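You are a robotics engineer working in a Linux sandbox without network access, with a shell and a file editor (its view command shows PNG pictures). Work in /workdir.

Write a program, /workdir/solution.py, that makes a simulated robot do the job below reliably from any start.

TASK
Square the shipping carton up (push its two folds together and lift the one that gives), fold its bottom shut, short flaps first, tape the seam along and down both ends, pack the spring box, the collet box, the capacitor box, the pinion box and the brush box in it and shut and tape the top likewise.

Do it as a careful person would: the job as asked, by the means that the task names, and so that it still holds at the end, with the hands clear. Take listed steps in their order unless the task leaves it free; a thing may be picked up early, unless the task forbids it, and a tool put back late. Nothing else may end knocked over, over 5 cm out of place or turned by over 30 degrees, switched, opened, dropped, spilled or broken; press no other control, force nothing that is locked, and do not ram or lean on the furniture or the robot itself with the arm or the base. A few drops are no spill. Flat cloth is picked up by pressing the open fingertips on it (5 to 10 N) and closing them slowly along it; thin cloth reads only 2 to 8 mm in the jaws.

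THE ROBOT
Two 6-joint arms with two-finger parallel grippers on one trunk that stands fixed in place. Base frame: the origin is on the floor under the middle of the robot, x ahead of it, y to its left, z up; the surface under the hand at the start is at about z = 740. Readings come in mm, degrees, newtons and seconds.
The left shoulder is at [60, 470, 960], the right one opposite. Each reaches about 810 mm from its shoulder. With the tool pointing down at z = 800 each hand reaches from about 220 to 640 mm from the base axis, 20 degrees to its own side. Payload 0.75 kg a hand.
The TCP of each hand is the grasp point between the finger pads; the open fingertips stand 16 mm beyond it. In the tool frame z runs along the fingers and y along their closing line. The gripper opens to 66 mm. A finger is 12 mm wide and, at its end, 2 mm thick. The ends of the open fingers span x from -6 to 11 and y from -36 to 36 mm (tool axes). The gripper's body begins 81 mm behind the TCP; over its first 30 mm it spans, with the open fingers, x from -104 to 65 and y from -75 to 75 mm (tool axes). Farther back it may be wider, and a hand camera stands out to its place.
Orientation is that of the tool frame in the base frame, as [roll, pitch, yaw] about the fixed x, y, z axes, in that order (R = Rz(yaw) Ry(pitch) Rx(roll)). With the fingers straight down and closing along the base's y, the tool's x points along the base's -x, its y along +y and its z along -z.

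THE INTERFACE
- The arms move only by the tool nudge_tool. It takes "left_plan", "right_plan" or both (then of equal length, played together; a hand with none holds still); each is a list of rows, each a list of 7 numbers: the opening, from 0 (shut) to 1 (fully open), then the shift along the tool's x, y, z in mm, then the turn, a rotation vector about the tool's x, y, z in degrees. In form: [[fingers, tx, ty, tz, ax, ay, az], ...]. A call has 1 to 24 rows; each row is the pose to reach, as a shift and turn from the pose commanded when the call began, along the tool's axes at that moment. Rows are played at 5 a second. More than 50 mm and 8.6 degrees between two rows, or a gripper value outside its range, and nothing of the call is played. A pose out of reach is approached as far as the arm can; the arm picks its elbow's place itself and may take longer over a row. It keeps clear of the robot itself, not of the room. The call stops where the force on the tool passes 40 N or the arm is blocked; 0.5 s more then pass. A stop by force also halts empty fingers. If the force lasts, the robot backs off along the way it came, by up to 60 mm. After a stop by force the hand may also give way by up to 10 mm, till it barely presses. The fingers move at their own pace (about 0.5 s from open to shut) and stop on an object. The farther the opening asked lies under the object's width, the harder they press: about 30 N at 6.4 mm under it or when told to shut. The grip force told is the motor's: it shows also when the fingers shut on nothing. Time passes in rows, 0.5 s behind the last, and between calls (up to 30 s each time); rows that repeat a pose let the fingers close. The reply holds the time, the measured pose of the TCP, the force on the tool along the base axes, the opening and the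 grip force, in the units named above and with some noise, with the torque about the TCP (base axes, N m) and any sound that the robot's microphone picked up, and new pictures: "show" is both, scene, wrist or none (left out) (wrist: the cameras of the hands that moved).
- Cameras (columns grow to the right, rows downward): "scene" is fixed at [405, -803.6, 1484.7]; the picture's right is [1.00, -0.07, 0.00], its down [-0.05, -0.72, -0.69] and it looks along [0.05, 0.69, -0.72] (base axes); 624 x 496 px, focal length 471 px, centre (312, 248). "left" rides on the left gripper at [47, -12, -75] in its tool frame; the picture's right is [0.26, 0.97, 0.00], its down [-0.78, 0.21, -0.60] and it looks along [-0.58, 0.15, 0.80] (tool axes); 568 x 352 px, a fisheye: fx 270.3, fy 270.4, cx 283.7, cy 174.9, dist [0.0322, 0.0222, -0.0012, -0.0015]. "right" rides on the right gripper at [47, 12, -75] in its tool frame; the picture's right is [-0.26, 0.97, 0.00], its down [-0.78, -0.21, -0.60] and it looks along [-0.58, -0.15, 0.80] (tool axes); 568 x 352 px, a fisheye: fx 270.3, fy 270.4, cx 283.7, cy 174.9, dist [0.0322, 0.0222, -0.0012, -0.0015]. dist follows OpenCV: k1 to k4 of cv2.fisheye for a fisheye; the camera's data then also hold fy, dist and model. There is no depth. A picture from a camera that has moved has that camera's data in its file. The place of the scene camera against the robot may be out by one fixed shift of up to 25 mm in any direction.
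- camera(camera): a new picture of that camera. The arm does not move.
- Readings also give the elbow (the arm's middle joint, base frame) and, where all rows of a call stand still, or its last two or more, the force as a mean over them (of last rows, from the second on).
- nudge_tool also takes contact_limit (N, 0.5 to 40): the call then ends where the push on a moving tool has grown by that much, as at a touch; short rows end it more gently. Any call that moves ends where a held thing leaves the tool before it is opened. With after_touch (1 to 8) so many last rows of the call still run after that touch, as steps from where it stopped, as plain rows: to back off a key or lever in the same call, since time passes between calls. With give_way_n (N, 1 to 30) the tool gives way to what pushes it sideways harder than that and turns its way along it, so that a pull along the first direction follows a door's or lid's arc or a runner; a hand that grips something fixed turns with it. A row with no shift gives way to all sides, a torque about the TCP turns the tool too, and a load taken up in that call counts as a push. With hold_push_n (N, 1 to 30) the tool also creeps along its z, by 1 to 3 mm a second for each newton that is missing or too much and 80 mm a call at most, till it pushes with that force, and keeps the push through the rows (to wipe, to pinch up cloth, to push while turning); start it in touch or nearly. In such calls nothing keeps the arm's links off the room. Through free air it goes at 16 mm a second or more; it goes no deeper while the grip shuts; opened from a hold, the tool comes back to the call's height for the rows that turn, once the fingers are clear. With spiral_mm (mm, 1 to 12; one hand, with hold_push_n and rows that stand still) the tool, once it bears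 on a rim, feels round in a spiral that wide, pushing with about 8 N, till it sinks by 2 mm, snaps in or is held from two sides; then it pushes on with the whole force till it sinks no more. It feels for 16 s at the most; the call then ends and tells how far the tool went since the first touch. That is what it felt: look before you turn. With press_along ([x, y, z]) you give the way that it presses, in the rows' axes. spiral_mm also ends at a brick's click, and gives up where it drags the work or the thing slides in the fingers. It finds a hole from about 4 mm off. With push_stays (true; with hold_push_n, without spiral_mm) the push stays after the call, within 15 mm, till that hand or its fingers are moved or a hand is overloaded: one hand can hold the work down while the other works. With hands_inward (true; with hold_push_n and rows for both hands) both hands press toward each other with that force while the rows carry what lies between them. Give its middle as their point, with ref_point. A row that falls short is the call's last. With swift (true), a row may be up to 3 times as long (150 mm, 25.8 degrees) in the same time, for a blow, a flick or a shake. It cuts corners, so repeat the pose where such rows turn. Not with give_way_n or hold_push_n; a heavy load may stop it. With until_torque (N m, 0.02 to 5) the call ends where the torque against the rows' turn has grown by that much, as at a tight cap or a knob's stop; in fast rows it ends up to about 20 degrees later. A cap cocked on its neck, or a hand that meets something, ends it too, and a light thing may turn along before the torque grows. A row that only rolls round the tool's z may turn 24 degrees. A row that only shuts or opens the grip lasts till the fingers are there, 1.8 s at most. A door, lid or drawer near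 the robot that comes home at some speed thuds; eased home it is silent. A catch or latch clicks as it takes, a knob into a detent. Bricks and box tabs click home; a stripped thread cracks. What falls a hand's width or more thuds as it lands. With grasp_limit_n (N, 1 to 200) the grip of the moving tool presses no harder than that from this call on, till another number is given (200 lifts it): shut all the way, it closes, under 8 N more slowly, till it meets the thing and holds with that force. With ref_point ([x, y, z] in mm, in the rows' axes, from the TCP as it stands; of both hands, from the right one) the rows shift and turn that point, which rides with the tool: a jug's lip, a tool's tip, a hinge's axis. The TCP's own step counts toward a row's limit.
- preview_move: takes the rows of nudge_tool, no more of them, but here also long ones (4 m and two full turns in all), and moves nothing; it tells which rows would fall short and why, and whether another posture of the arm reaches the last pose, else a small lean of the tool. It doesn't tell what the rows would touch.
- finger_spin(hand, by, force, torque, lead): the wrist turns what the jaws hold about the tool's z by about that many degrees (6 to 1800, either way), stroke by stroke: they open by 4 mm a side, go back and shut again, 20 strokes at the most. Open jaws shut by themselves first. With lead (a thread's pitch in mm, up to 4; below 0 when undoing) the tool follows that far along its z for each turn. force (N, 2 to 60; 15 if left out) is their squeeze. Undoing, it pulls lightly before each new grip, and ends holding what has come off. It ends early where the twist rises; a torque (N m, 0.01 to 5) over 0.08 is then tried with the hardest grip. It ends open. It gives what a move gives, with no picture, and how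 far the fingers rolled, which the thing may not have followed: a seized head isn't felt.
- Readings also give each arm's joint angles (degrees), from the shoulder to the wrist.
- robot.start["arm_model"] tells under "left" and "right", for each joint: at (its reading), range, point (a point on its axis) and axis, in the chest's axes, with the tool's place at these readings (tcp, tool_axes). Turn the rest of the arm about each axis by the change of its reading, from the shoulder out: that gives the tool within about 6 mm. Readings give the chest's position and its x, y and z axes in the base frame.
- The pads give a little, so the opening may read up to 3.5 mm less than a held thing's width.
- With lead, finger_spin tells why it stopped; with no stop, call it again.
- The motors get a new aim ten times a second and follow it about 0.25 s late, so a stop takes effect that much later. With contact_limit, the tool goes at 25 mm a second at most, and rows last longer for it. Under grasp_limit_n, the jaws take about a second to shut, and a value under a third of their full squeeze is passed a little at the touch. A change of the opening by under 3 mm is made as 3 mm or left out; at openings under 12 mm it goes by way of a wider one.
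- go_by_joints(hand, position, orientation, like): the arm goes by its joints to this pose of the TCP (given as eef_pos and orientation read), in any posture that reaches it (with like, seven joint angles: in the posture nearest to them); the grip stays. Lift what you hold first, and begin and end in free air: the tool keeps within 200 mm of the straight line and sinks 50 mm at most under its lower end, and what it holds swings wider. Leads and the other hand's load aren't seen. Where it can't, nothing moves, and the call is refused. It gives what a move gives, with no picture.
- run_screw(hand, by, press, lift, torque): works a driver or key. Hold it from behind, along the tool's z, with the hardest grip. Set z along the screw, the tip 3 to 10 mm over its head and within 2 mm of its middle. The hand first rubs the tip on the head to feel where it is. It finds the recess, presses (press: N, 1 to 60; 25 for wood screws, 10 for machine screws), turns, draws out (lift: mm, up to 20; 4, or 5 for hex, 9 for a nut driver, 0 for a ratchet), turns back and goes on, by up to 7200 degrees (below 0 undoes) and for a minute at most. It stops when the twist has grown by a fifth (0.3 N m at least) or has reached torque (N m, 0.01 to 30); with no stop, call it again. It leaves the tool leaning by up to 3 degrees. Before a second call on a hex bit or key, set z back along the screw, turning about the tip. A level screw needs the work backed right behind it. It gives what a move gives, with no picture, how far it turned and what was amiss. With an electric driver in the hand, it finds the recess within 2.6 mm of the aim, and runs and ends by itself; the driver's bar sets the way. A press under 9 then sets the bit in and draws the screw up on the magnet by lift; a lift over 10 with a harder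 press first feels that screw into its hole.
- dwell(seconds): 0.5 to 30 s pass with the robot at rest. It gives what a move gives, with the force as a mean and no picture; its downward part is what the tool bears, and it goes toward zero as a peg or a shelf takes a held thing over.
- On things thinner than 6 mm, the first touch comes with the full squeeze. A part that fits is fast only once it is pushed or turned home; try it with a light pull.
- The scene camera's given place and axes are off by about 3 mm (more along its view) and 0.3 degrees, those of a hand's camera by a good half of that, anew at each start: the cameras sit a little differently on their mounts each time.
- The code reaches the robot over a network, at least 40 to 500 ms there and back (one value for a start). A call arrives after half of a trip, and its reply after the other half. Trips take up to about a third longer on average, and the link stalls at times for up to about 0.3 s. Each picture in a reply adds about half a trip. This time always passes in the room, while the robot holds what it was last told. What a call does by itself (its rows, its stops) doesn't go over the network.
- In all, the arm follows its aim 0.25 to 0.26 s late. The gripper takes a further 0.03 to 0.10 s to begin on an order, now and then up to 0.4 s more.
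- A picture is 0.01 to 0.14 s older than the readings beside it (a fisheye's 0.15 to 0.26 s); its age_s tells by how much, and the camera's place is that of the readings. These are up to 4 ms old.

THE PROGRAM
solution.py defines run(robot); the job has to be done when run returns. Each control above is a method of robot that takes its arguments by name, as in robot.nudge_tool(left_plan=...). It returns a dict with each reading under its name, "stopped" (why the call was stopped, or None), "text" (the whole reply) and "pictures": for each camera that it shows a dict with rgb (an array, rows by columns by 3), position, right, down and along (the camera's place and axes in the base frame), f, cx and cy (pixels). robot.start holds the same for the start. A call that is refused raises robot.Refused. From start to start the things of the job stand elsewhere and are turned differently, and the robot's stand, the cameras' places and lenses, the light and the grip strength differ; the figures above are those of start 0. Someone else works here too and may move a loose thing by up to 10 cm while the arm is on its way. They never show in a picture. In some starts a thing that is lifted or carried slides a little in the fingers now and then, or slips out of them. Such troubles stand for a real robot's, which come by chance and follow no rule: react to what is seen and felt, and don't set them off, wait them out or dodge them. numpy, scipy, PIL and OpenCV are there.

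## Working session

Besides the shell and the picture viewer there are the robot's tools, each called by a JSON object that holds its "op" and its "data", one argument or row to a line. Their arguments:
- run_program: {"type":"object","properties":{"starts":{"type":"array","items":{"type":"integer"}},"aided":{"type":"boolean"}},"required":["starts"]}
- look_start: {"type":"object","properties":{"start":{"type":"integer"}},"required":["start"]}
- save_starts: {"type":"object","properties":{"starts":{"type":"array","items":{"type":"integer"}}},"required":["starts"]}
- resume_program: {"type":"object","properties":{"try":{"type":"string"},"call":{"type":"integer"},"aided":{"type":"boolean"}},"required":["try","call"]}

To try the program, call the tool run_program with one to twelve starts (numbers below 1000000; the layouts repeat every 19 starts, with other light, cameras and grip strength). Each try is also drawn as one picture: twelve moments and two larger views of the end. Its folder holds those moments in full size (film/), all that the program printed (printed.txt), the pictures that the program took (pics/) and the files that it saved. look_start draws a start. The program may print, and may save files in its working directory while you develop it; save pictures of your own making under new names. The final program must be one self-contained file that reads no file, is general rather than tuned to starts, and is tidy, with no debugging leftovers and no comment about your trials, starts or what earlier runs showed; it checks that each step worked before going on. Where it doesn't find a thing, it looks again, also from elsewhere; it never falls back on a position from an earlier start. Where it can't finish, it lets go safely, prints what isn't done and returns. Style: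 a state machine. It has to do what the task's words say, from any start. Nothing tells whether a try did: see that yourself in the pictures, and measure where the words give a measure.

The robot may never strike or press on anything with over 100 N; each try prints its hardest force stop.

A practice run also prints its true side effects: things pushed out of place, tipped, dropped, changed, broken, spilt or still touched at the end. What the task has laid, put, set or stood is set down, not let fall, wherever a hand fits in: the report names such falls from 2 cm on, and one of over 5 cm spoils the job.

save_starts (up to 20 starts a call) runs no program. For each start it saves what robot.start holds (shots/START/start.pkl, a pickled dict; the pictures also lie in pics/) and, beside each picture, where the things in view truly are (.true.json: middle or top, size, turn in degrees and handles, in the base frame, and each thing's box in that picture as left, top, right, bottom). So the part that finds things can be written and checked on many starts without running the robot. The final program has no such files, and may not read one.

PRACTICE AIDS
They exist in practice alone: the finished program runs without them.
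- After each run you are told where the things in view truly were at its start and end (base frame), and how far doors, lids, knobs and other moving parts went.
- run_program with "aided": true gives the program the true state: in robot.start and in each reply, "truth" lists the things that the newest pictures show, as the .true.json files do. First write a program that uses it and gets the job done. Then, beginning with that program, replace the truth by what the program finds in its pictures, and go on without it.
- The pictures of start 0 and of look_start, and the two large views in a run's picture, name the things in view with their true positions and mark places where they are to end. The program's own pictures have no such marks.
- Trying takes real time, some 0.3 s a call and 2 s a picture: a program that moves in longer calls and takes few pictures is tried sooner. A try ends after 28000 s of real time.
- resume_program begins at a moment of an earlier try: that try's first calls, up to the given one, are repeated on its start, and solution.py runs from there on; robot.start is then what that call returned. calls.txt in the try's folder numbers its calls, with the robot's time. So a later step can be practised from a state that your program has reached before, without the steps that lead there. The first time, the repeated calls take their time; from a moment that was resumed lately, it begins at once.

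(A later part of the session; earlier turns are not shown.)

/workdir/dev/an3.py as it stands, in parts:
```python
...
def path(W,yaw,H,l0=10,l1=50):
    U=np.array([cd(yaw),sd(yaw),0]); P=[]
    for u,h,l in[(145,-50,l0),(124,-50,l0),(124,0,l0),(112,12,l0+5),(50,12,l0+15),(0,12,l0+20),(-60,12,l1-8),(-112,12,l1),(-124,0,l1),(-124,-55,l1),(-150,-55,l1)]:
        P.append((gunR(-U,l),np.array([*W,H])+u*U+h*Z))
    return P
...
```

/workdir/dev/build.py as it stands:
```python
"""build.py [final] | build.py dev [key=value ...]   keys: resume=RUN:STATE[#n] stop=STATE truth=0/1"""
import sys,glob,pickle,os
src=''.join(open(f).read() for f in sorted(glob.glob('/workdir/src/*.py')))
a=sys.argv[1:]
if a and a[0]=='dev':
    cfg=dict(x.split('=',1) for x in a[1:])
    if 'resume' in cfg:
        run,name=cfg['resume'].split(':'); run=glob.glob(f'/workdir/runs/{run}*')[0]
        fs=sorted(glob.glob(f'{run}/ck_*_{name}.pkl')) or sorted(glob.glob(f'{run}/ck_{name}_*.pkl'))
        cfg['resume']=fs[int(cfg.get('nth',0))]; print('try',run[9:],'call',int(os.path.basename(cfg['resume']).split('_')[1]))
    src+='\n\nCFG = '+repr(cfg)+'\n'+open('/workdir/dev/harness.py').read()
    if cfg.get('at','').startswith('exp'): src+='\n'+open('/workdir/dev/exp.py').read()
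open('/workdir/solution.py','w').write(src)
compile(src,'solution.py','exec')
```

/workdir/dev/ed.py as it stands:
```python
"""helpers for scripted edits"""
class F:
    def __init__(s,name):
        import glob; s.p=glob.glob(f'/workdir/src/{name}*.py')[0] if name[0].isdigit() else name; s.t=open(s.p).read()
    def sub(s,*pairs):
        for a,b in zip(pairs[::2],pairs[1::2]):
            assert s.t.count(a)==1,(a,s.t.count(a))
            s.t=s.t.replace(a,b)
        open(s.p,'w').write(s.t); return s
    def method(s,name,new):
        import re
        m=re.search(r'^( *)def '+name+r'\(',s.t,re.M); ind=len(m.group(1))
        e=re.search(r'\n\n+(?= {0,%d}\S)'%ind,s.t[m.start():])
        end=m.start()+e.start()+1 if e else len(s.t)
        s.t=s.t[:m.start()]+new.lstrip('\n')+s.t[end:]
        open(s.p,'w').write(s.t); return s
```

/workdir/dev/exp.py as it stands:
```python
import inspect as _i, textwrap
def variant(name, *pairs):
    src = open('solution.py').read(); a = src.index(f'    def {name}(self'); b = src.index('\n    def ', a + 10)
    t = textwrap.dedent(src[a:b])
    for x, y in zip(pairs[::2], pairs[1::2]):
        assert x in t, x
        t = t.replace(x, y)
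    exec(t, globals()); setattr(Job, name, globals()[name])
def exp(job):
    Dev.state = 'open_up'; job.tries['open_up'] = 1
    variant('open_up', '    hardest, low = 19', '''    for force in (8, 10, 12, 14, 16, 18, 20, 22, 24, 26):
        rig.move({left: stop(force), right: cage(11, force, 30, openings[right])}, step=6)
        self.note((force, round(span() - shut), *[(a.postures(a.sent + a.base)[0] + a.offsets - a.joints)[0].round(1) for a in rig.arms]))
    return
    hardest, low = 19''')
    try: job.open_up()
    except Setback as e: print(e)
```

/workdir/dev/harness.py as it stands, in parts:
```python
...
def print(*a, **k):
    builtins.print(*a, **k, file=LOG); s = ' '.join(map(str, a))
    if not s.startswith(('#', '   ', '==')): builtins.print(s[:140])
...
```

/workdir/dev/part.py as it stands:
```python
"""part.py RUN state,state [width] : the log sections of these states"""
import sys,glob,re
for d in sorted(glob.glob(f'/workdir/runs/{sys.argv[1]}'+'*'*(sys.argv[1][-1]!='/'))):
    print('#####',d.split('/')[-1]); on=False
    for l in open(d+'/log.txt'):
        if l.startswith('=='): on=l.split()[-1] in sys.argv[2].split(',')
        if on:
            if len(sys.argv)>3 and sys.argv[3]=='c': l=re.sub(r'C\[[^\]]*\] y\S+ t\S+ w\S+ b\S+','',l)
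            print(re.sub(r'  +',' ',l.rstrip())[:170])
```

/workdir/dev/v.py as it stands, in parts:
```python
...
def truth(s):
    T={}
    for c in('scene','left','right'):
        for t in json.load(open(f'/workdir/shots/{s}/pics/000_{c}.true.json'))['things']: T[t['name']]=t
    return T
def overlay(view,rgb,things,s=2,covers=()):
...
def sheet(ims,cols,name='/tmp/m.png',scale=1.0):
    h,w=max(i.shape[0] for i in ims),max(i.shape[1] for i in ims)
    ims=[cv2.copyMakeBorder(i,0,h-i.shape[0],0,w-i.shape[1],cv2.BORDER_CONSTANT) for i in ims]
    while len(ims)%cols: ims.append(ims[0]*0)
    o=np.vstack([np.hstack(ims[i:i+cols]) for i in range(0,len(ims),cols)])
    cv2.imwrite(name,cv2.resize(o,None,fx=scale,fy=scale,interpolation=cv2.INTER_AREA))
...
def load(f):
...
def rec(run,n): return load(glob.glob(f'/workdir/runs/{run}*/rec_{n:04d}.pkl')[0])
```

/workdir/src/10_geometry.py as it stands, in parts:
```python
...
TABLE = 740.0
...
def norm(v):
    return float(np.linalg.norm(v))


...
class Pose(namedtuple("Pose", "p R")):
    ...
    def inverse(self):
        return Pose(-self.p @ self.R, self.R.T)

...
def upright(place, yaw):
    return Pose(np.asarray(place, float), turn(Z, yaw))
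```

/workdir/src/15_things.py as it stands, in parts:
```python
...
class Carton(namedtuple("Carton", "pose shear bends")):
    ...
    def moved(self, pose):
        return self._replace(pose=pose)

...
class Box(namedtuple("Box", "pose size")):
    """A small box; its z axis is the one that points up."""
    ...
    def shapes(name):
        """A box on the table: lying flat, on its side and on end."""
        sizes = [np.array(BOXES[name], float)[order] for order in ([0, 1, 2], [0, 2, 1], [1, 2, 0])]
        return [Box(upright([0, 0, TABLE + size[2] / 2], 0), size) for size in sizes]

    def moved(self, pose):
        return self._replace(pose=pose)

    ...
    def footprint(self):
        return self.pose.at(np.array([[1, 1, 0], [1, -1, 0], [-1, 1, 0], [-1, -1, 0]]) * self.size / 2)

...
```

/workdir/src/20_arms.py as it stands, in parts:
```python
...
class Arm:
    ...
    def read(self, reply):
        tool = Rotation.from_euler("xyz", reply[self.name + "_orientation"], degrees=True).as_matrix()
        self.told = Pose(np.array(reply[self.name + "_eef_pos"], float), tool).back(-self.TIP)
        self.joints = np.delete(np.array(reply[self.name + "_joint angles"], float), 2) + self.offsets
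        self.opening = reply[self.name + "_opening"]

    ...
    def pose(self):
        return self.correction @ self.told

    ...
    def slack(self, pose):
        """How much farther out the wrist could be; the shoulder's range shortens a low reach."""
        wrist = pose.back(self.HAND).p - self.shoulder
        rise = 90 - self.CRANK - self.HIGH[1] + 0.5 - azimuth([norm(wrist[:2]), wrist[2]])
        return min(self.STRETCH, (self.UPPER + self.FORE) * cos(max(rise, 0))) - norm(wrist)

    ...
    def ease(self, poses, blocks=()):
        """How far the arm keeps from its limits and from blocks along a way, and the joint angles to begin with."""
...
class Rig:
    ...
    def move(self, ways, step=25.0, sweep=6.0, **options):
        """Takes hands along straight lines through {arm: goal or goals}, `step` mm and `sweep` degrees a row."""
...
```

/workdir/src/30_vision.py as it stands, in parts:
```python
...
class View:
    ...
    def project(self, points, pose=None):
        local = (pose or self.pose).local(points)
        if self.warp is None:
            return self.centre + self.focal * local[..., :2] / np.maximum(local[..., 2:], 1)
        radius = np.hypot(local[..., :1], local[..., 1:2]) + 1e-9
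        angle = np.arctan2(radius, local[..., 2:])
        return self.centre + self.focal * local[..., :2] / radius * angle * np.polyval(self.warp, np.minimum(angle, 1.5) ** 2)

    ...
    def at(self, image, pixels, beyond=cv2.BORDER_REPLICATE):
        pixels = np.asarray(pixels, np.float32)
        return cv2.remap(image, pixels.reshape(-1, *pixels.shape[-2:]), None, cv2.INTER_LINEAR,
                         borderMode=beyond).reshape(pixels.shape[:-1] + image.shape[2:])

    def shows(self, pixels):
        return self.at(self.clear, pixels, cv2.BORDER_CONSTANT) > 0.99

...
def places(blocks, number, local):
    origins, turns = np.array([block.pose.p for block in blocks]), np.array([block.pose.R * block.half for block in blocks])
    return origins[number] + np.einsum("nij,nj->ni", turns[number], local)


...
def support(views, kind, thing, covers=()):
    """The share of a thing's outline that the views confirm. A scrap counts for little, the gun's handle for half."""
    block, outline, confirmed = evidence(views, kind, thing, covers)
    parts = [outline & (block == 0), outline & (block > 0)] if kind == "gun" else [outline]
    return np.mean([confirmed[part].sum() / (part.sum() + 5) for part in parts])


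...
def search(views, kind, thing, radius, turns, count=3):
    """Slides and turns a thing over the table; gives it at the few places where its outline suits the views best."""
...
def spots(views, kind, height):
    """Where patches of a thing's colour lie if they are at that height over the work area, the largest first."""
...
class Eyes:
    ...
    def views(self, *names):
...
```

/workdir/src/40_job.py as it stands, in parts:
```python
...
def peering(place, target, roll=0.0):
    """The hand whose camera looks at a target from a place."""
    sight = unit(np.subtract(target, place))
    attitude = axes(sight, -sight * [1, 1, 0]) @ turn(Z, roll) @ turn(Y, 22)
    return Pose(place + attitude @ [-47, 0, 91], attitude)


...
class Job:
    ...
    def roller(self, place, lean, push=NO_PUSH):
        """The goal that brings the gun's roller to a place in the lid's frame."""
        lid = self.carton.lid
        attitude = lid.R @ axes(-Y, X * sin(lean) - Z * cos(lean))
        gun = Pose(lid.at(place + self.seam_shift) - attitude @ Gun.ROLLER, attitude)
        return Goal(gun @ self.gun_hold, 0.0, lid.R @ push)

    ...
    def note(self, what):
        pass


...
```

```bash
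cd /workdir; python dev/part.py 099_start13 tape | head -14 | cut -c1-165; python dev/part.py 099_start2 tape c | grep -E "pressed|==|tape:" | cut -c1-130 | head -20; python dev/part.py 099_start1/ seek | head -14 | cut -c1-100;  python dev/part.py 099_start4 seek | head -10 | cut -c1-100
```

```text
##### 099_start13
== #266 t=705 r=477 tape
 held_gun 0.70 hold[-49. -17. -10.] s31 roller error [ 4.5 -1.8 -4. ]
 locate 0.94 d[ 2 -1 0] y0 w-3 b-0/2/2/0 C[ 450 -154 864] y-53 t0 w88 b88/53/88/53
#281 held l[-7 -1 3]o65 r[-2 1 5]o22 C[ 452 -153 864] y-53 t0 w88 b90/90/90/90 roller[159 6 86] lean9 hold[-44 -17 -13] s32
#288 ('pressed', array([-27., 0., 0.])) l[-7 0 3]o65 r[-1 -1 -3]o23 roller[126 -5 -48] lean14 hold[-45 -18 -10] s32 rip
#289 rolled l[-7 0 3]o65 r[-1 -3 -1]o23 roller[126 -6 -15] lean14 hold[-45 -17 -11] s32 rip
#290 overrun l[-7 0 3]o65 r[-19 30 1]o22 roller[62 -2 11] lean6 hold[-46 -16 -11] s32 rip
#298 ('pressed', array([ 0., 0., -25.])) l[-7 0 3]o65 r[ 1 -10 -10]o22 roller[126 -15 -13] lean14 hold[-49 -17 -11] s32 rip
#299 rolled l[-7 0 3]o65 r[ 9 -21 -12]o23 roller[126 -15 -22] lean20 hold[-50 -18 -10] s32
tape: the roller does not meet the carton
== #346 t=888 r=611 tape
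 held_gun 0.69 hold[-47. -17. -12.] s31 roller error [ 3.9 -2.4 -7.1]
 locate 0.97 d[ 2 -2 0] y0 w-2 b0/-0/0/-0 C[ 442 -139 864] y-53 t0 w88 b90/90/90/90
== #284 t=773 r=569 tape
#305 ('pressed', array([-24., 0., 0.])) l[-10 -1 1]o66 r[ 1 -3 -2]o23 roller[127 3 -49] lean14 hold[-51 -15 -13] s31 rip
#314 ('pressed', array([ 0., 0., -3.])) l[-9 -1 1]o66 r[-2 0 0]o22 roller[107 -1 10] lean13 hold[-52 -14 -13] s32 rip rip
#325 ('pressed', array([ 0., 0., -2.])) l[-1 1 0]o0 r[ 0 1 -2]o22 roller[27 2 11] lean13 hold[-52 -13 -12] s31 rip
tape: the roller does not meet the carton
== #381 t=1002 r=749 tape
#397 ('pressed', array([-22., 0., 0.])) l[-9 -1 0]o66 r[ 1 -1 0]o23 roller[126 10 -46] lean14 hold[-46 -15 -8] s34 rip
#405 ('pressed', array([ 0., 0., -3.])) l[-9 -1 0]o66 r[-1 0 0]o22 roller[110 6 11] lean14 hold[-47 -14 -8] s34
#415 ('pressed', array([ 0., 0., -3.])) l[-1 0 0]o0 r[ 0 -1 0]o22 roller[25 3 11] lean13 hold[-47 -14 -8] s34 rip
tape: the roller does not meet the carton
== #470 t=1221 r=924 tape
#487 ('pressed', array([-24., 0., 0.])) l[-8 -1 0]o66 r[ 1 -1 1]o23 roller[126 12 -46] lean14 hold[-47 -15 -8] s33 rip
#494 ('pressed', array([ 0., 0., -1.])) l[-8 -1 0]o66 r[-1 1 -1]o22 roller[107 7 11] lean13 hold[-50 -14 -8] s35
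#503 ('pressed', array([ 0., 0., -0.])) l[-1 1 0]o0 r[ 0 -1 0]o22 roller[25 3 12] lean13 hold[-50 -14 -7] s35 rip
tape: the roller does not meet the carton
== #965 t=2418 r=1772 tape
#983 ('pressed', array([-23., 0., 0.])) l[-9 1 -1]o66 r[ 1 -1 -4]o23 roller[125 2 -51] lean14 hold[-48 -15 -11] s34 rip snap, rip,
#992 ('pressed', array([ 0., 0., -3.])) l[-9 1 -1]o66 r[-3 2 0]o22 roller[102 -1 10] lean13 hold[-48 -14 -11] s34 rip
#1001 ('pressed', array([ 0., 0., -2.])) l[-1 5 -1]o0 r[-1 -2 -2]o22 roller[22 0 11] lean13 hold[-48 -14 -11] s34 rip
tape: the roller does not meet the carton
##### 
== #36 t=106 r=70 seek
 find gun 0.97 d[ 4 -3 0] y-1
 find spring none
 find col 0.95 d[ 5 -1 0] y-1
 find cap 0.95 d[ 5 -1 0] y-4
 find pin 0.94 d[ 5 -1 0] y-0
 find bru 0.96 d[ 2 -3 0] y-2
seek: a box is not in sight
== #44 t=122 r=83 seek
 find spring none
seek: a box is not in sight
== #54 t=152 r=99 seek
 find spring none
##### 099_start4
== #36 t=108 r=69 seek
 find gun 0.92 d[-1 -2 0] y1
 find spr 0.95 d[ 2 -1 0] y0
 find col 0.96 d[ 2 -1 0] y-7
 find capacitor none
 find pin 0.37 d[ 496 -200 0] y32
 find bru 0.90 d[3 0 0] y-0
seek: a box is not in sight
== #44 t=124 r=83 seek
```

```bash
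cd /workdir; for s in 2 3 7 8 13 14 15 17; do echo "-- $s"; python dev/part.py 099_start$s/ tape c | python -c "
import sys,re
out='';
for l in sys.stdin:
    if l.startswith('=='): out+='\n'
    m=re.search(r\"pressed', array\(\[(.*?)\]\).*roller\[(.*?)\] lean(\d+)\",l)
    if m: out+='(%s|%s|%s) '%(m[1].replace('.','').replace(' ',''),','.join(m[2].split()),m[3])
    if l.startswith('tape:'): out+='FAIL'
print('\n'.join(out.split('\n')[1:4]))"; done; python - <<'E'
import sys; sys.path.insert(0,'/workdir/dev')
from ed import F
F('40').sub("""            self.seam_shift += short * give
""","""            self.seam_shift += short * give
            self.note(("land", round(short)))
""")
E
python dev/build.py dev resume=099_start2:tape stop=put_gun arms=r
```

```text
-- 2
(-24,0,0|127,3,-49|14) (0,0,-3|107,-1,10|13) (0,0,-2|27,2,11|13) FAIL
(-22,0,0|126,10,-46|14) (0,0,-3|110,6,11|14) (0,0,-3|25,3,11|13) FAIL
(-24,0,0|126,12,-46|14) (0,0,-1|107,7,11|13) (0,0,-0|25,3,12|13) FAIL
-- 3
(-23,0,0|127,5,-47|14) (0,0,-3|109,2,11|14) (0,0,-2|26,-1,11|13) FAIL
(-21,0,0|127,4,-46|14) (0,0,-4|108,1,11|14) (0,0,-4|24,-1,11|13) FAIL
(-21,0,0|127,5,-51|14) (0,0,-4|102,-1,11|13) (0,0,-4|23,-2,11|13) FAIL
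-- 7
(-21,0,0|127,3,-50|13) (0,0,-2|106,1,11|13) (0,0,-2|25,-2,11|13) FAIL
(-19,0,0|125,13,-48|12) (0,0,5|103,6,11|12) (0,0,5|22,0,11|12) FAIL
(-18,0,0|127,14,-49|13) (0,0,-0|107,9,11|13) (0,0,1|22,3,11|12) FAIL
-- 8
(-22,0,0|128,4,-48|15) (0,0,-2|109,1,11|14) (0,0,-2|24,2,11|14) (18,0,18|-125,7,-10|51) 
(-21,0,0|127,3,-51|14) (0,0,-1|104,0,10|13) (0,0,-1|22,3,10|13) (14,0,14|-125,5,-9|50) 
-- 13
(-27,0,0|126,-5,-48|14) (0,0,-25|126,-15,-13|14) FAIL
(-24,0,0|126,-3,-50|13) (0,0,-32|125,-8,-18|14) FAIL
(-22,0,0|126,-2,-45|14) (0,0,-8|106,-4,11|13) (0,0,-8|26,-6,11|13) FAIL
-- 14
(-20,0,0|125,5,-47|13) (0,0,-3|104,1,11|13) (0,0,-3|24,-4,11|13) FAIL
(-19,0,0|126,10,-46|14) (0,0,-4|104,4,10|13) (0,0,-3|20,-3,11|13) FAIL
(-20,0,0|125,11,-49|13) (0,0,-2|102,8,11|12) (0,0,-2|21,1,11|13) FAIL
-- 15
(-19,0,0|127,8,-46|14) (0,0,-4|103,1,12|12) (0,0,-4|22,1,11|12) FAIL
(-20,0,0|126,12,-47|13) (0,0,-3|102,4,11|12) (0,0,-3|19,0,11|12) FAIL
(-20,0,0|127,9,-46|14) (0,0,-4|101,4,11|12) (0,0,-4|21,-1,11|12) FAIL
-- 17
(-19,0,0|125,6,-50|13) (0,0,-1|106,3,11|13) (0,0,-1|26,1,11|13) (28,0,28|-119,5,4|51) FAIL
(-15,0,0|127,10,-49|13) (0,0,-1|103,4,11|14) (0,0,-1|19,1,11|13) (28,0,28|-120,6,5|51) FAIL
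(-16,0,0|127,8,-49|13) (0,0,-1|101,4,12|13) (0,0,-1|23,0,12|13) FAIL
try runs/099_start2 call 284
```

```bash
cd /workdir; python - <<'E'
import sys; sys.path.insert(0,'/workdir/dev')
from ed import F
F('40').sub("""        # Leaning at the near end, the gun gives way in the jaws as much downward as backward.
        give = normal - Z * (normal[0] < 0)
""","""        self.note("near")
""","short * give","short * normal",
"def stroke(self, start, end, normal, lean, overrun=0):","def stroke(self, start, end, normal, lean, lead=0, overrun=0):",
"""            self.note(("pressed", self.seam_shift.round()))
""","""            if lead and not done:
                rig.move({arm: self.roller(places[0] - lead * onward, lean, -force * normal)}, step=5)
            self.note(("pressed", self.seam_shift.round()))
""",
"self.stroke([end - 10, 0, 0], [5, 0, 0], Z, 12)","self.stroke([end - 24, 0, 0], [5, 0, 0], Z, 12, lead=8)",
"self.stroke([-end, -6, -12], [-end, -6, -46], -X, 55, overrun=8)","self.stroke([-end, -6, -10], [-end, -6, -34], -X, 55, lead=10, overrun=8)")
E
python dev/build.py dev resume=099_start13:tape stop=swing arms=r
cat > /tmp/a.py <<'E'
exec(open('/workdir/dev/v.py').read())
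ims=[]
for run,name in(('099_start1/','spring'),('099_start4','capacitor')):
    for f in sorted(glob.glob(f'/workdir/runs/{run}/rec_*.pkl'))[11:14]:
        r=load(f)
        if r.caller!='seek': continue
        t=r.truth.get(name+' box')
        for v in r.views:
            if t:
                b=Box.shapes(name)[0].moved(upright(np.array(t['centre'])+r.gauge,t['yaw']))
                print(r.name,v.name,v.shows(v.project(b.footprint())),round(support([v],name,b),2),len(spots([v],name,755)),v.table)
            if v.name!='right': ims.append(overlay(v,v.rgb,[(name,b)] if t else [],1))
sheet(ims,4,scale=0.7)
E
python /tmp/a.py
```

```text
try runs/099_start13 call 266
099_start1:39 scene [False False False False] 0.0 1 [0.1 0.1]
099_start1:44 left [ True False False False] 0.19 2 [0.2 0.2]
099_start1:44 right [False False False False] 0.0 1 [0.2 0.1]
099_start4:39 scene [False  True False False] 0.5 0 [0.1 0.1]
099_start4:44 left [ True  True False False] 0.83 1 [0.1 0.2]
099_start4:44 right [False False False False] 0.0 0 [0.2 0.2]
```

{"op": "resume_program", "data": {
  "try": "runs/099_start13",
  "call": 266,
  "aided": true
}}

```text
start 13: the program ran to its end; ended at 900 s after 83 calls; force stops 0; side effects: none; picture: runs/100_start13/film.png
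truly, at the start (base frame, mm): shipping carton middle [468.0, -157.0, 742.0], turned -81.0 degrees; spring box middle [299.0, 15.0, 753.0], turned -166.0 degrees; shipping carton inside top [426.0, -164.0, 818.0], turned -81.0 degrees; collet box middle [334.0, 137.0, 755.0], turned 130.0 degrees; capacitor box middle [383.0, 19.0, 756.0], turned -81.0 degrees; pinion box middle [474.0, 189.0, 758.0], turned -179.0 degrees; brush box middle [493.0, 88.0, 752.0], turned -100.0 degrees; shipping carton back bottom flap middle [406.0, -319.0, 751.0], turned to 0.0 degrees (shut 90.0, open 0.0); shipping carton front bottom flap middle [382.0, -171.0, 742.0], turned to 0.0 degrees (shut 90.0, open 0.0); shipping carton back wall middle [491.0, -305.0, 751.0], turned to 178.0 degrees (shut 90.0, open 0.0); shipping carton left bottom flap middle [381.0, -135.0, 748.0], turned to 0.0 degrees (shut 90.0, open 0.0); shipping carton left wall middle [462.0, -122.0, 748.0], turned to 2.0 degrees (shut 90.0, open 0.0); shipping carton back top flap middle [576.0, -292.0, 751.0], turned to 0.0 degrees (shut 90.0, open 0.0); shipping carton front top flap middle [553.0, -144.0, 742.0], turned to 0.0 degrees (shut 90.0, open 0.0); shipping carton left top flap middle [544.0, -110.0, 748.0], turned to 0.0 degrees (shut 90.0, open 0.0); red tape gun middle [552.0, -537.0, 769.0], turned 14.0 degrees
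truly, at the end (base frame, mm): shipping carton middle [409.0, -223.0, 864.0], turned -46.0 degrees; spring box middle [391.0, 186.0, 753.0], turned -180.0 degrees; shipping carton inside top [465.0, -170.0, 906.0], turned -46.0 degrees; collet box middle [334.0, 137.0, 755.0], turned 130.0 degrees; capacitor box middle [494.0, 305.0, 756.0], turned 180.0 degrees; pinion box middle [474.0, 189.0, 758.0], turned -179.0 degrees; brush box middle [416.0, 261.0, 752.0], turned -180.0 degrees; shipping carton right bottom flap middle [518.0, -224.0, 908.0], turned to 89.9 degrees (shut 90.0, open 0.0); shipping carton right wall middle [544.0, -253.0, 864.0], turned to 88.2 degrees (shut 90.0, open 0.0); shipping carton front bottom flap middle [437.0, -197.0, 912.0], turned to 90.1 degrees (shut 90.0, open 0.0); shipping carton left bottom flap middle [415.0, -119.0, 908.0], turned to 89.9 degrees (shut 90.0, open 0.0); shipping carton left wall middle [389.0, -91.0, 864.0], turned to 88.2 degrees (shut 90.0, open 0.0); shipping carton back bottom flap middle [496.0, -147.0, 912.0], turned to 90.2 degrees (shut 90.0, open 0.0); shipping carton right top flap middle [543.0, -253.0, 782.0], turned to -0.0 degrees (shut 90.0, open 0.0); shipping carton back wall middle [523.0, -120.0, 864.0], turned to 91.8 degrees (shut 90.0, open 0.0); shipping carton left top flap middle [389.0, -91.0, 782.0], turned to -0.0 degrees (shut 90.0, open 0.0)
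truly, parts that move: shipping carton back bottom flap turns from 90 (shut) to 0 (open) degrees: 0 at the start, -7.1 to 90.3 on the way, 90.2 at the end; shipping carton front bottom flap turns from 90 (shut) to 0 (open) degrees: 0 at the start, -2.3 to 90.3 on the way, 90.1 at the end; shipping carton back wall turns from 90 (shut) to 0 (open) degrees: 178 at the start, 45 to 178 on the way, 91.8 at the end; shipping carton left bottom flap turns from 90 (shut) to 0 (open) degrees: 0 at the start, -1.5 to 142.8 on the way, 89.9 at the end; shipping carton left wall turns from 90 (shut) to 0 (open) degrees: 2 at the start, 2 to 135 on the way, 88.2 at the end; shipping carton back top flap turns from 90 (shut) to 0 (open) degrees: 0 at the start, -1.3 to 4.5 on the way, -0.1 at the end; shipping carton front top flap turns from 90 (shut) to 0 (open) degrees: 0 at the start, -2.8 to 7.5 on the way, 0.3 at the end; shipping carton left top flap turns from 90 (shut) to 0 (open) degrees: 0 at the start, 0 to 0 on the way, -0 at the end
end r=159 cpu=4
```

```bash
cd /workdir; python dev/part.py 100_ tape,check_tape c | cut -c1-125 | head -48
```

```text
##### 100_start13
== #266 t=705 r=0 tape
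 held_gun 0.69 hold[-48. -17. -10.] s31 roller error [ 3.9 -1. -5.2]
 locate 0.94 d[ 2 -1 0] y0 w-3 b-0/2/1/0
#281 held r[-2 1 5]o22 roller[160 3 86] lean9 hold[-43 -17 -12] s33
#284 near r[ 0 0 -1]o22 roller[136 -6 -46] lean9 hold[-44 -17 -11] s32
#285 ('land', -15) r[-5 8 -1]o22 roller[125 -2 -46] lean9 hold[-44 -17 -10] s32 rip
#286 ('land', -10) r[-3 4 -1]o22 roller[126 -4 -46] lean13 hold[-44 -18 -11] s32
#287 ('land', -1) r[ 0 -2 -1]o23 roller[127 -3 -47] lean14 hold[-45 -17 -10] s32
#287 ('pressed', array([-26., 0., 0.])) r[ 0 -2 -1]o23 roller[127 -3 -47] lean14 hold[-45 -17 -10] s32
#288 rolled r[-1 -3 0]o23 roller[125 -6 -15] lean14 hold[-45 -17 -10] s32 rip
#289 overrun r[-20 30 2]o22 roller[63 1 11] lean6 hold[-46 -17 -11] s32 rip
#293 near r[0 0 0]o22 roller[98 -3 15] lean13 hold[-48 -17 -11] s32
#294 ('land', 0) r[-2 -1 0]o22 roller[98 -8 11] lean13 hold[-48 -17 -11] s32 rip
#295 ('pressed', array([ 0., 0., -0.])) r[-5 1 0]o22 roller[100 -8 11] lean12 hold[-49 -17 -11] s32
#296 rolled r[-4 -1 0]o22 roller[ 66 -10 11] lean12 hold[-49 -17 -11] s33 rip
#297 rolled r[-4 -2 0]o22 roller[38 -8 11] lean12 hold[-49 -17 -11] s32 rip
#298 rolled r[-1 0 0]o22 roller[11 -5 11] lean12 hold[-49 -17 -10] s32 rip
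#299 overrun r[-1 0 0]o22 roller[11 -5 11] lean12 hold[-49 -17 -10] s32
#301 aside r[-2 1 1]o22 roller[10 -7 32] lean12 hold[-49 -17 -11] s33
#304 near r[ 1 -2 1]o22 roller[32 -5 16] lean13 hold[-48 -17 -11] s32
#305 ('land', 0) r[-1 -4 0]o22 roller[33 -8 11] lean13 hold[-49 -17 -11] s32 rip
#305 ('pressed', array([ 0., 0., -0.])) r[-1 -4 0]o22 roller[33 -8 11] lean13 hold[-49 -17 -11] s32
#306 rolled r[-3 0 0]o22 roller[-13 -8 11] lean12 hold[-49 -17 -10] s32 rip
#307 rolled r[-2 -1 1]o22 roller[-48 -9 11] lean12 hold[-50 -17 -10] s33 rip
#308 rolled r[-3 -1 1]o22 roller[-89 -9 11] lean12 hold[-49 -17 -10] s32 rip
#309 overrun r[-2 -2 0]o22 roller[-109 -9 11] lean12 hold[-49 -17 -10] s32 rip
#314 near r[-5 4 0]o22 roller[-125 -2 -12] lean54 hold[-50 -19 -8] s33
#315 ('land', -10) r[ 7 -5 3]o23 roller[-127 6 -21] lean49 hold[-50 -18 -9] s32 rip
#316 ('land', -7) r[ 4 -3 4]o23 roller[-124 6 -19] lean50 hold[-52 -18 -8] s32 rip
#317 ('land', -4) r[-1 -1 0]o23 roller[-126 5 -21] lean51 hold[-51 -18 -9] s32 rip
#318 ('land', 0) r[-3 2 0]o23 roller[-125 4 -21] lean51 hold[-51 -18 -9] s32
#319 ('pressed', array([21., 0., 0.])) r[ 4 -3 -1]o23 roller[-127 9 -12] lean50 hold[-51 -18 -9] s31 rip
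#320 rolled r[ 4 -4 -1]o23 roller[-124 8 -45] lean51 hold[-51 -18 -8] s32 rip
#321 overrun r[ 5 -4 0]o23 roller[-126 9 -53] lean51 hold[-50 -18 -8] s32
#323 cut r[ 2 3 -2]o23 roller[-244 83 63] lean23 hold[-49 -17 -8] s31 snap
== #344 t=889 r=151 check_tape
 tape_is_whole True
```

```bash
cd /workdir; cat > /tmp/a.py <<'E'
exec(open('/workdir/dev/v.py').read())
ims=[]
for run,name in(('099_start1/','spring'),('099_start4/','capacitor')):
    rs=[r for r in map(load,sorted(glob.glob(f'/workdir/runs/{run}/rec_*.pkl'))[11:20]) if r.caller=='seek']
    t=[r.truth[name+' box'] for r in rs if name+' box' in r.truth][0]
    for r in rs[:1]+rs[1::2][:4]:
        b=Box.shapes(name)[0].moved(upright(np.array(t['centre'])+r.gauge,t['yaw'])); v=r.views[0]
        print(r.name,v.name,v.shows(v.project(b.footprint()))*1,round(support([v],name,b),2),len(spots([v],name,755)),end=' | ')
        ims.append(overlay(v,v.rgb,[(name,b)],1)[:400])
sheet(ims,5,scale=0.56)
E
python /tmp/a.py
```

```text
099_start1:39 scene [0 0 0 0] 0.0 1 | 099_start1:44 left [1 0 0 0] 0.19 2 | 099_start1:54 left [0 0 0 0] 0.0 1 | 099_start1:64 left [1 0 0 0] 0.18 2 | 099_start1:76 left [0 0 0 0] 0.0 1 | 099_start4:39 scene [0 1 0 0] 0.5 0 | 099_start4:44 left [1 1 0 0] 0.83 1 | 099_start4:54 left [1 1 0 1] 0.89 1 | 099_start4:64 left [0 0 0 0] 0.0 0 | 099_start4:76 left [0 0 0 0] 0.0 0 | 
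```

View /tmp/m.png

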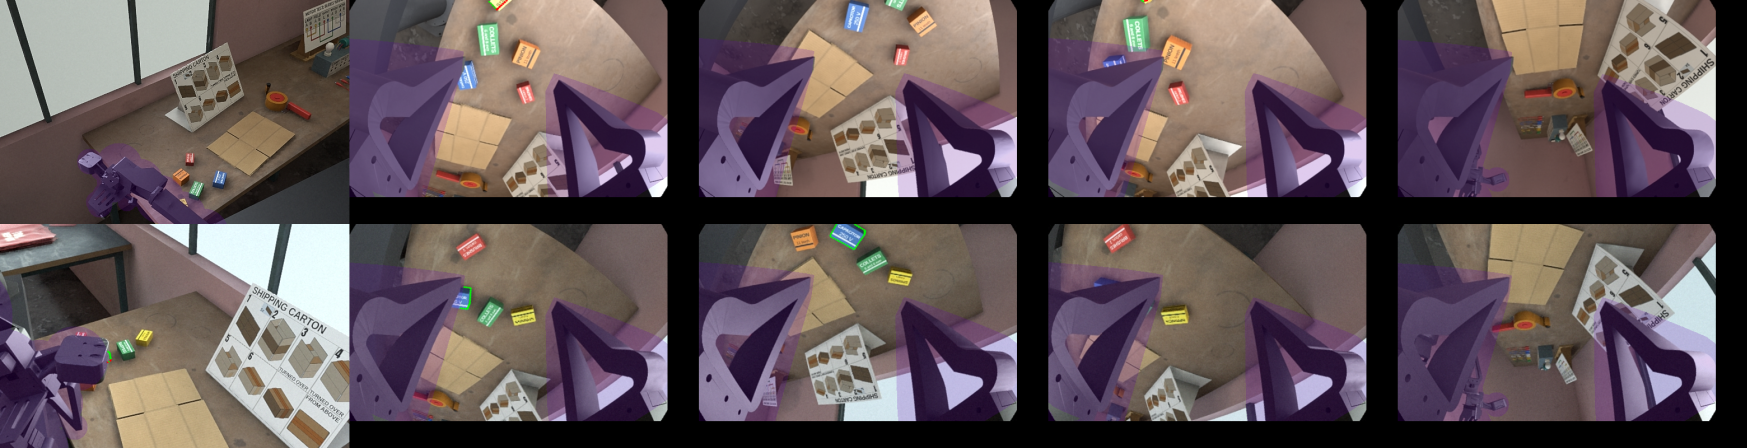

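```bash
cd /workdir; cat > /tmp/a.py <<'E'
exec(open('/workdir/dev/v.py').read())
r=rec('099_start1/',44)
def cover(arm,v,place,target,roll,pts):
    hand=peering(np.array(place,float),np.array([*target,TABLE]),roll)
    if arm.slack(hand)<10: return None
    cam=hand@arm.pose.inverse()@v.pose
    px=v.project(pts,cam); ok=v.at(v.clear,px,cv2.BORDER_CONSTANT)>0.99
    ok&=(np.hypot(*(px-v.centre).transpose(2,0,1))<290)&(np.linalg.norm(pts-cam.p,axis=2)<620)
    return ok.all(1),hand
for ai,area,places,targets,rad in((0,(range(270,611,20),range(-140,341,20)),(range(250,451,50),range(50,351,75),(1150,1200)),(range(250,551,50),range(-100,351,50)),36),
                              (1,(range(420,701,20),range(-680,-299,20)),(range(300,501,50),range(-600,-299,75),(1150,1200)),(range(350,701,50),range(-650,-299,50)),70)):
    arm,v=r.arms[ai],r.views[ai]
    g=np.array(list(itertools.product(*area,[755.]))); pts=g[:,None]+rad*np.array([[1,0,0],[-1,0,0],[0,1,0],[0,-1,0]])
    C=[]
    for p in itertools.product(*places):
        for t in itertools.product(*targets):
            if np.hypot(p[0]-t[0],p[1]-t[1])<40: continue
            for roll in(0,90,-90,180):
                c=cover(arm,v,p,t,roll,pts)
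                if c and c[0].mean()>0.35: C.append((c[0],c[1],p,t,roll))
    seen=np.zeros(len(g))
    for k in range(4):
        for c in sorted(C,key=lambda c:-(c[0]*0.15**seen).sum()):
            if arm.ease([c[1]])[0]>=22 and arm.ease([c[1]])[1][4]>0: break
        seen+=c[0]; print(arm.name,c[2:],round(c[0].mean(),2),round((seen>0).mean(),2),round((seen>1).mean(),2),c[1].p.round(),arm.ease([c[1]])[1].round())
E
python /tmp/a.py; python dev/part.py 099_start11/ open_up,place,square_up | tail -9 | cut -c1-150;  python dev/part.py 099_start16/ open_up,place,square_up | grep -A8 "place" | cut -c1-150; grep -h -A1 "square_up$" runs/099*/log.txt | grep "^#" | cut -c1-120
```

```text
square_up: the right arm finds no way to do that there
== #119 t=286 r=201 square_up
square_up: the right arm finds no way to do that there
== #120 t=287 r=202 square_up
square_up: the right arm finds no way to do that there
== #121 t=288 r=202 square_up
square_up: the right arm finds no way to do that there
Giving up at 'square_up': the bottom is not shut and taped; the spring box is not packed; the collet box is not packed; the capacitor box is not packe
end r=203 cpu=12
== #120 t=299 r=198 place
 locate 0.95 d[0 1 0] y-0 w-1 b-0/-1/-0/-0 C[ 468 -160 817] y-81 t0 w76 b-0/0/0/0
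#125 (1, 25, -40, -55, 1) r[1 0 3]o66 C[ 468 -160 817] y-81 t0 w76 b-0/0/0/0
#126 around r[1 1 2]o66 C[ 468 -160 817] y-80 t0 w76 b-0/0/0/0
#128 pinched r[3 0 2]o2 C[ 445 -159 845] y-82 t16 w70 b-0/-9/-0/0
#130 carried r[ 2 -1 9]o2 C[ 454 -152 875] y-43 t8 w71 b-0/-5/-1/0
 carton 0.86 d[4 2 0] y-0 w0 b3/4/-1/-2 C[ 442 -158 864] y-43 t0 w72 b-0/-2/-2/0
== #139 t=347 r=231 square_up
!! 140 left hand out of reach, approached as far as the arm can: row 16 (row 16: the arm would meet the other arm; short by 11.0 mm and 2.0 degrees)
#161 [(50, 1), (0, 1)] l[-1 -1  4]o36 r[1 0 5]o36 C[ 440 -160  864] y-43 t0 w71 b-0/-0/-1/0
#113 [(50, 1), (0, 1)] l[ 0 -2  4]o36 r[0 0 8]o36 C[ 450 -159  864] y-45 t0 w72 b-0/-0/-2/0
#165 [(50, 1), (0, 1)] l[-1 -1  4]o36 r[-2 -3 -1]o36 C[ 443 -159  864] y-40 t0 w73 b0/1/-2/0
#178 [(50, 1), (0, 1)] l[ 0 -2  5]o36 r[ 0 -3 -1]o36 C[ 446 -152  864] y-45 t0 w75 b0/-0/-0/0
#124 [(50, 1), (0, 1)] l[ 0 -1  5]o37 r[ 1 -2  3]o36 C[ 441 -163  864] y-40 t0 w79 b-0/-0/-1/0Traceback (most recent call last):
  File "/tmp/a.py", line 2, in <module>
    r=rec('099_start1/',44)
  File "<string>", line 56, in rec
IndexError: list index out of range
```

```bash
cd /workdir; ls; wc -l src/*.py; cat /tmp/a.py | head -80
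```

```text
dev
old
pics
runs
shots
solution.py
src
start0
view
   132 src/10_geometry.py
   124 src/15_things.py
   368 src/20_arms.py
   469 src/30_vision.py
   915 src/40_job.py
  2008 total
exec(open('/workdir/dev/v.py').read())
r=rec('099_start1/',44)
def cover(arm,v,place,target,roll,pts):
    hand=peering(np.array(place,float),np.array([*target,TABLE]),roll)
    if arm.slack(hand)<10: return None
    cam=hand@arm.pose.inverse()@v.pose
    px=v.project(pts,cam); ok=v.at(v.clear,px,cv2.BORDER_CONSTANT)>0.99
    ok&=(np.hypot(*(px-v.centre).transpose(2,0,1))<290)&(np.linalg.norm(pts-cam.p,axis=2)<620)
    return ok.all(1),hand
for ai,area,places,targets,rad in((0,(range(270,611,20),range(-140,341,20)),(range(250,451,50),range(50,351,75),(1150,1200)),(range(250,551,50),range(-100,351,50)),36),
                              (1,(range(420,701,20),range(-680,-299,20)),(range(300,501,50),range(-600,-299,75),(1150,1200)),(range(350,701,50),range(-650,-299,50)),70)):
    arm,v=r.arms[ai],r.views[ai]
    g=np.array(list(itertools.product(*area,[755.]))); pts=g[:,None]+rad*np.array([[1,0,0],[-1,0,0],[0,1,0],[0,-1,0]])
    C=[]
    for p in itertools.product(*places):
        for t in itertools.product(*targets):
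            if np.hypot(p[0]-t[0],p[1]-t[1])<40: continue
            for roll in(0,90,-90,180):
                c=cover(arm,v,p,t,roll,pts)
                if c and c[0].mean()>0.35: C.append((c[0],c[1],p,t,roll))
    seen=np.zeros(len(g))
    for k in range(4):
        for c in sorted(C,key=lambda c:-(c[0]*0.15**seen).sum()):
            if arm.ease([c[1]])[0]>=22 and arm.ease([c[1]])[1][4]>0: break
        seen+=c[0]; print(arm.name,c[2:],round(c[0].mean(),2),round((seen>0).mean(),2),round((seen>1).mean(),2),c[1].p.round(),arm.ease([c[1]])[1].round())
```

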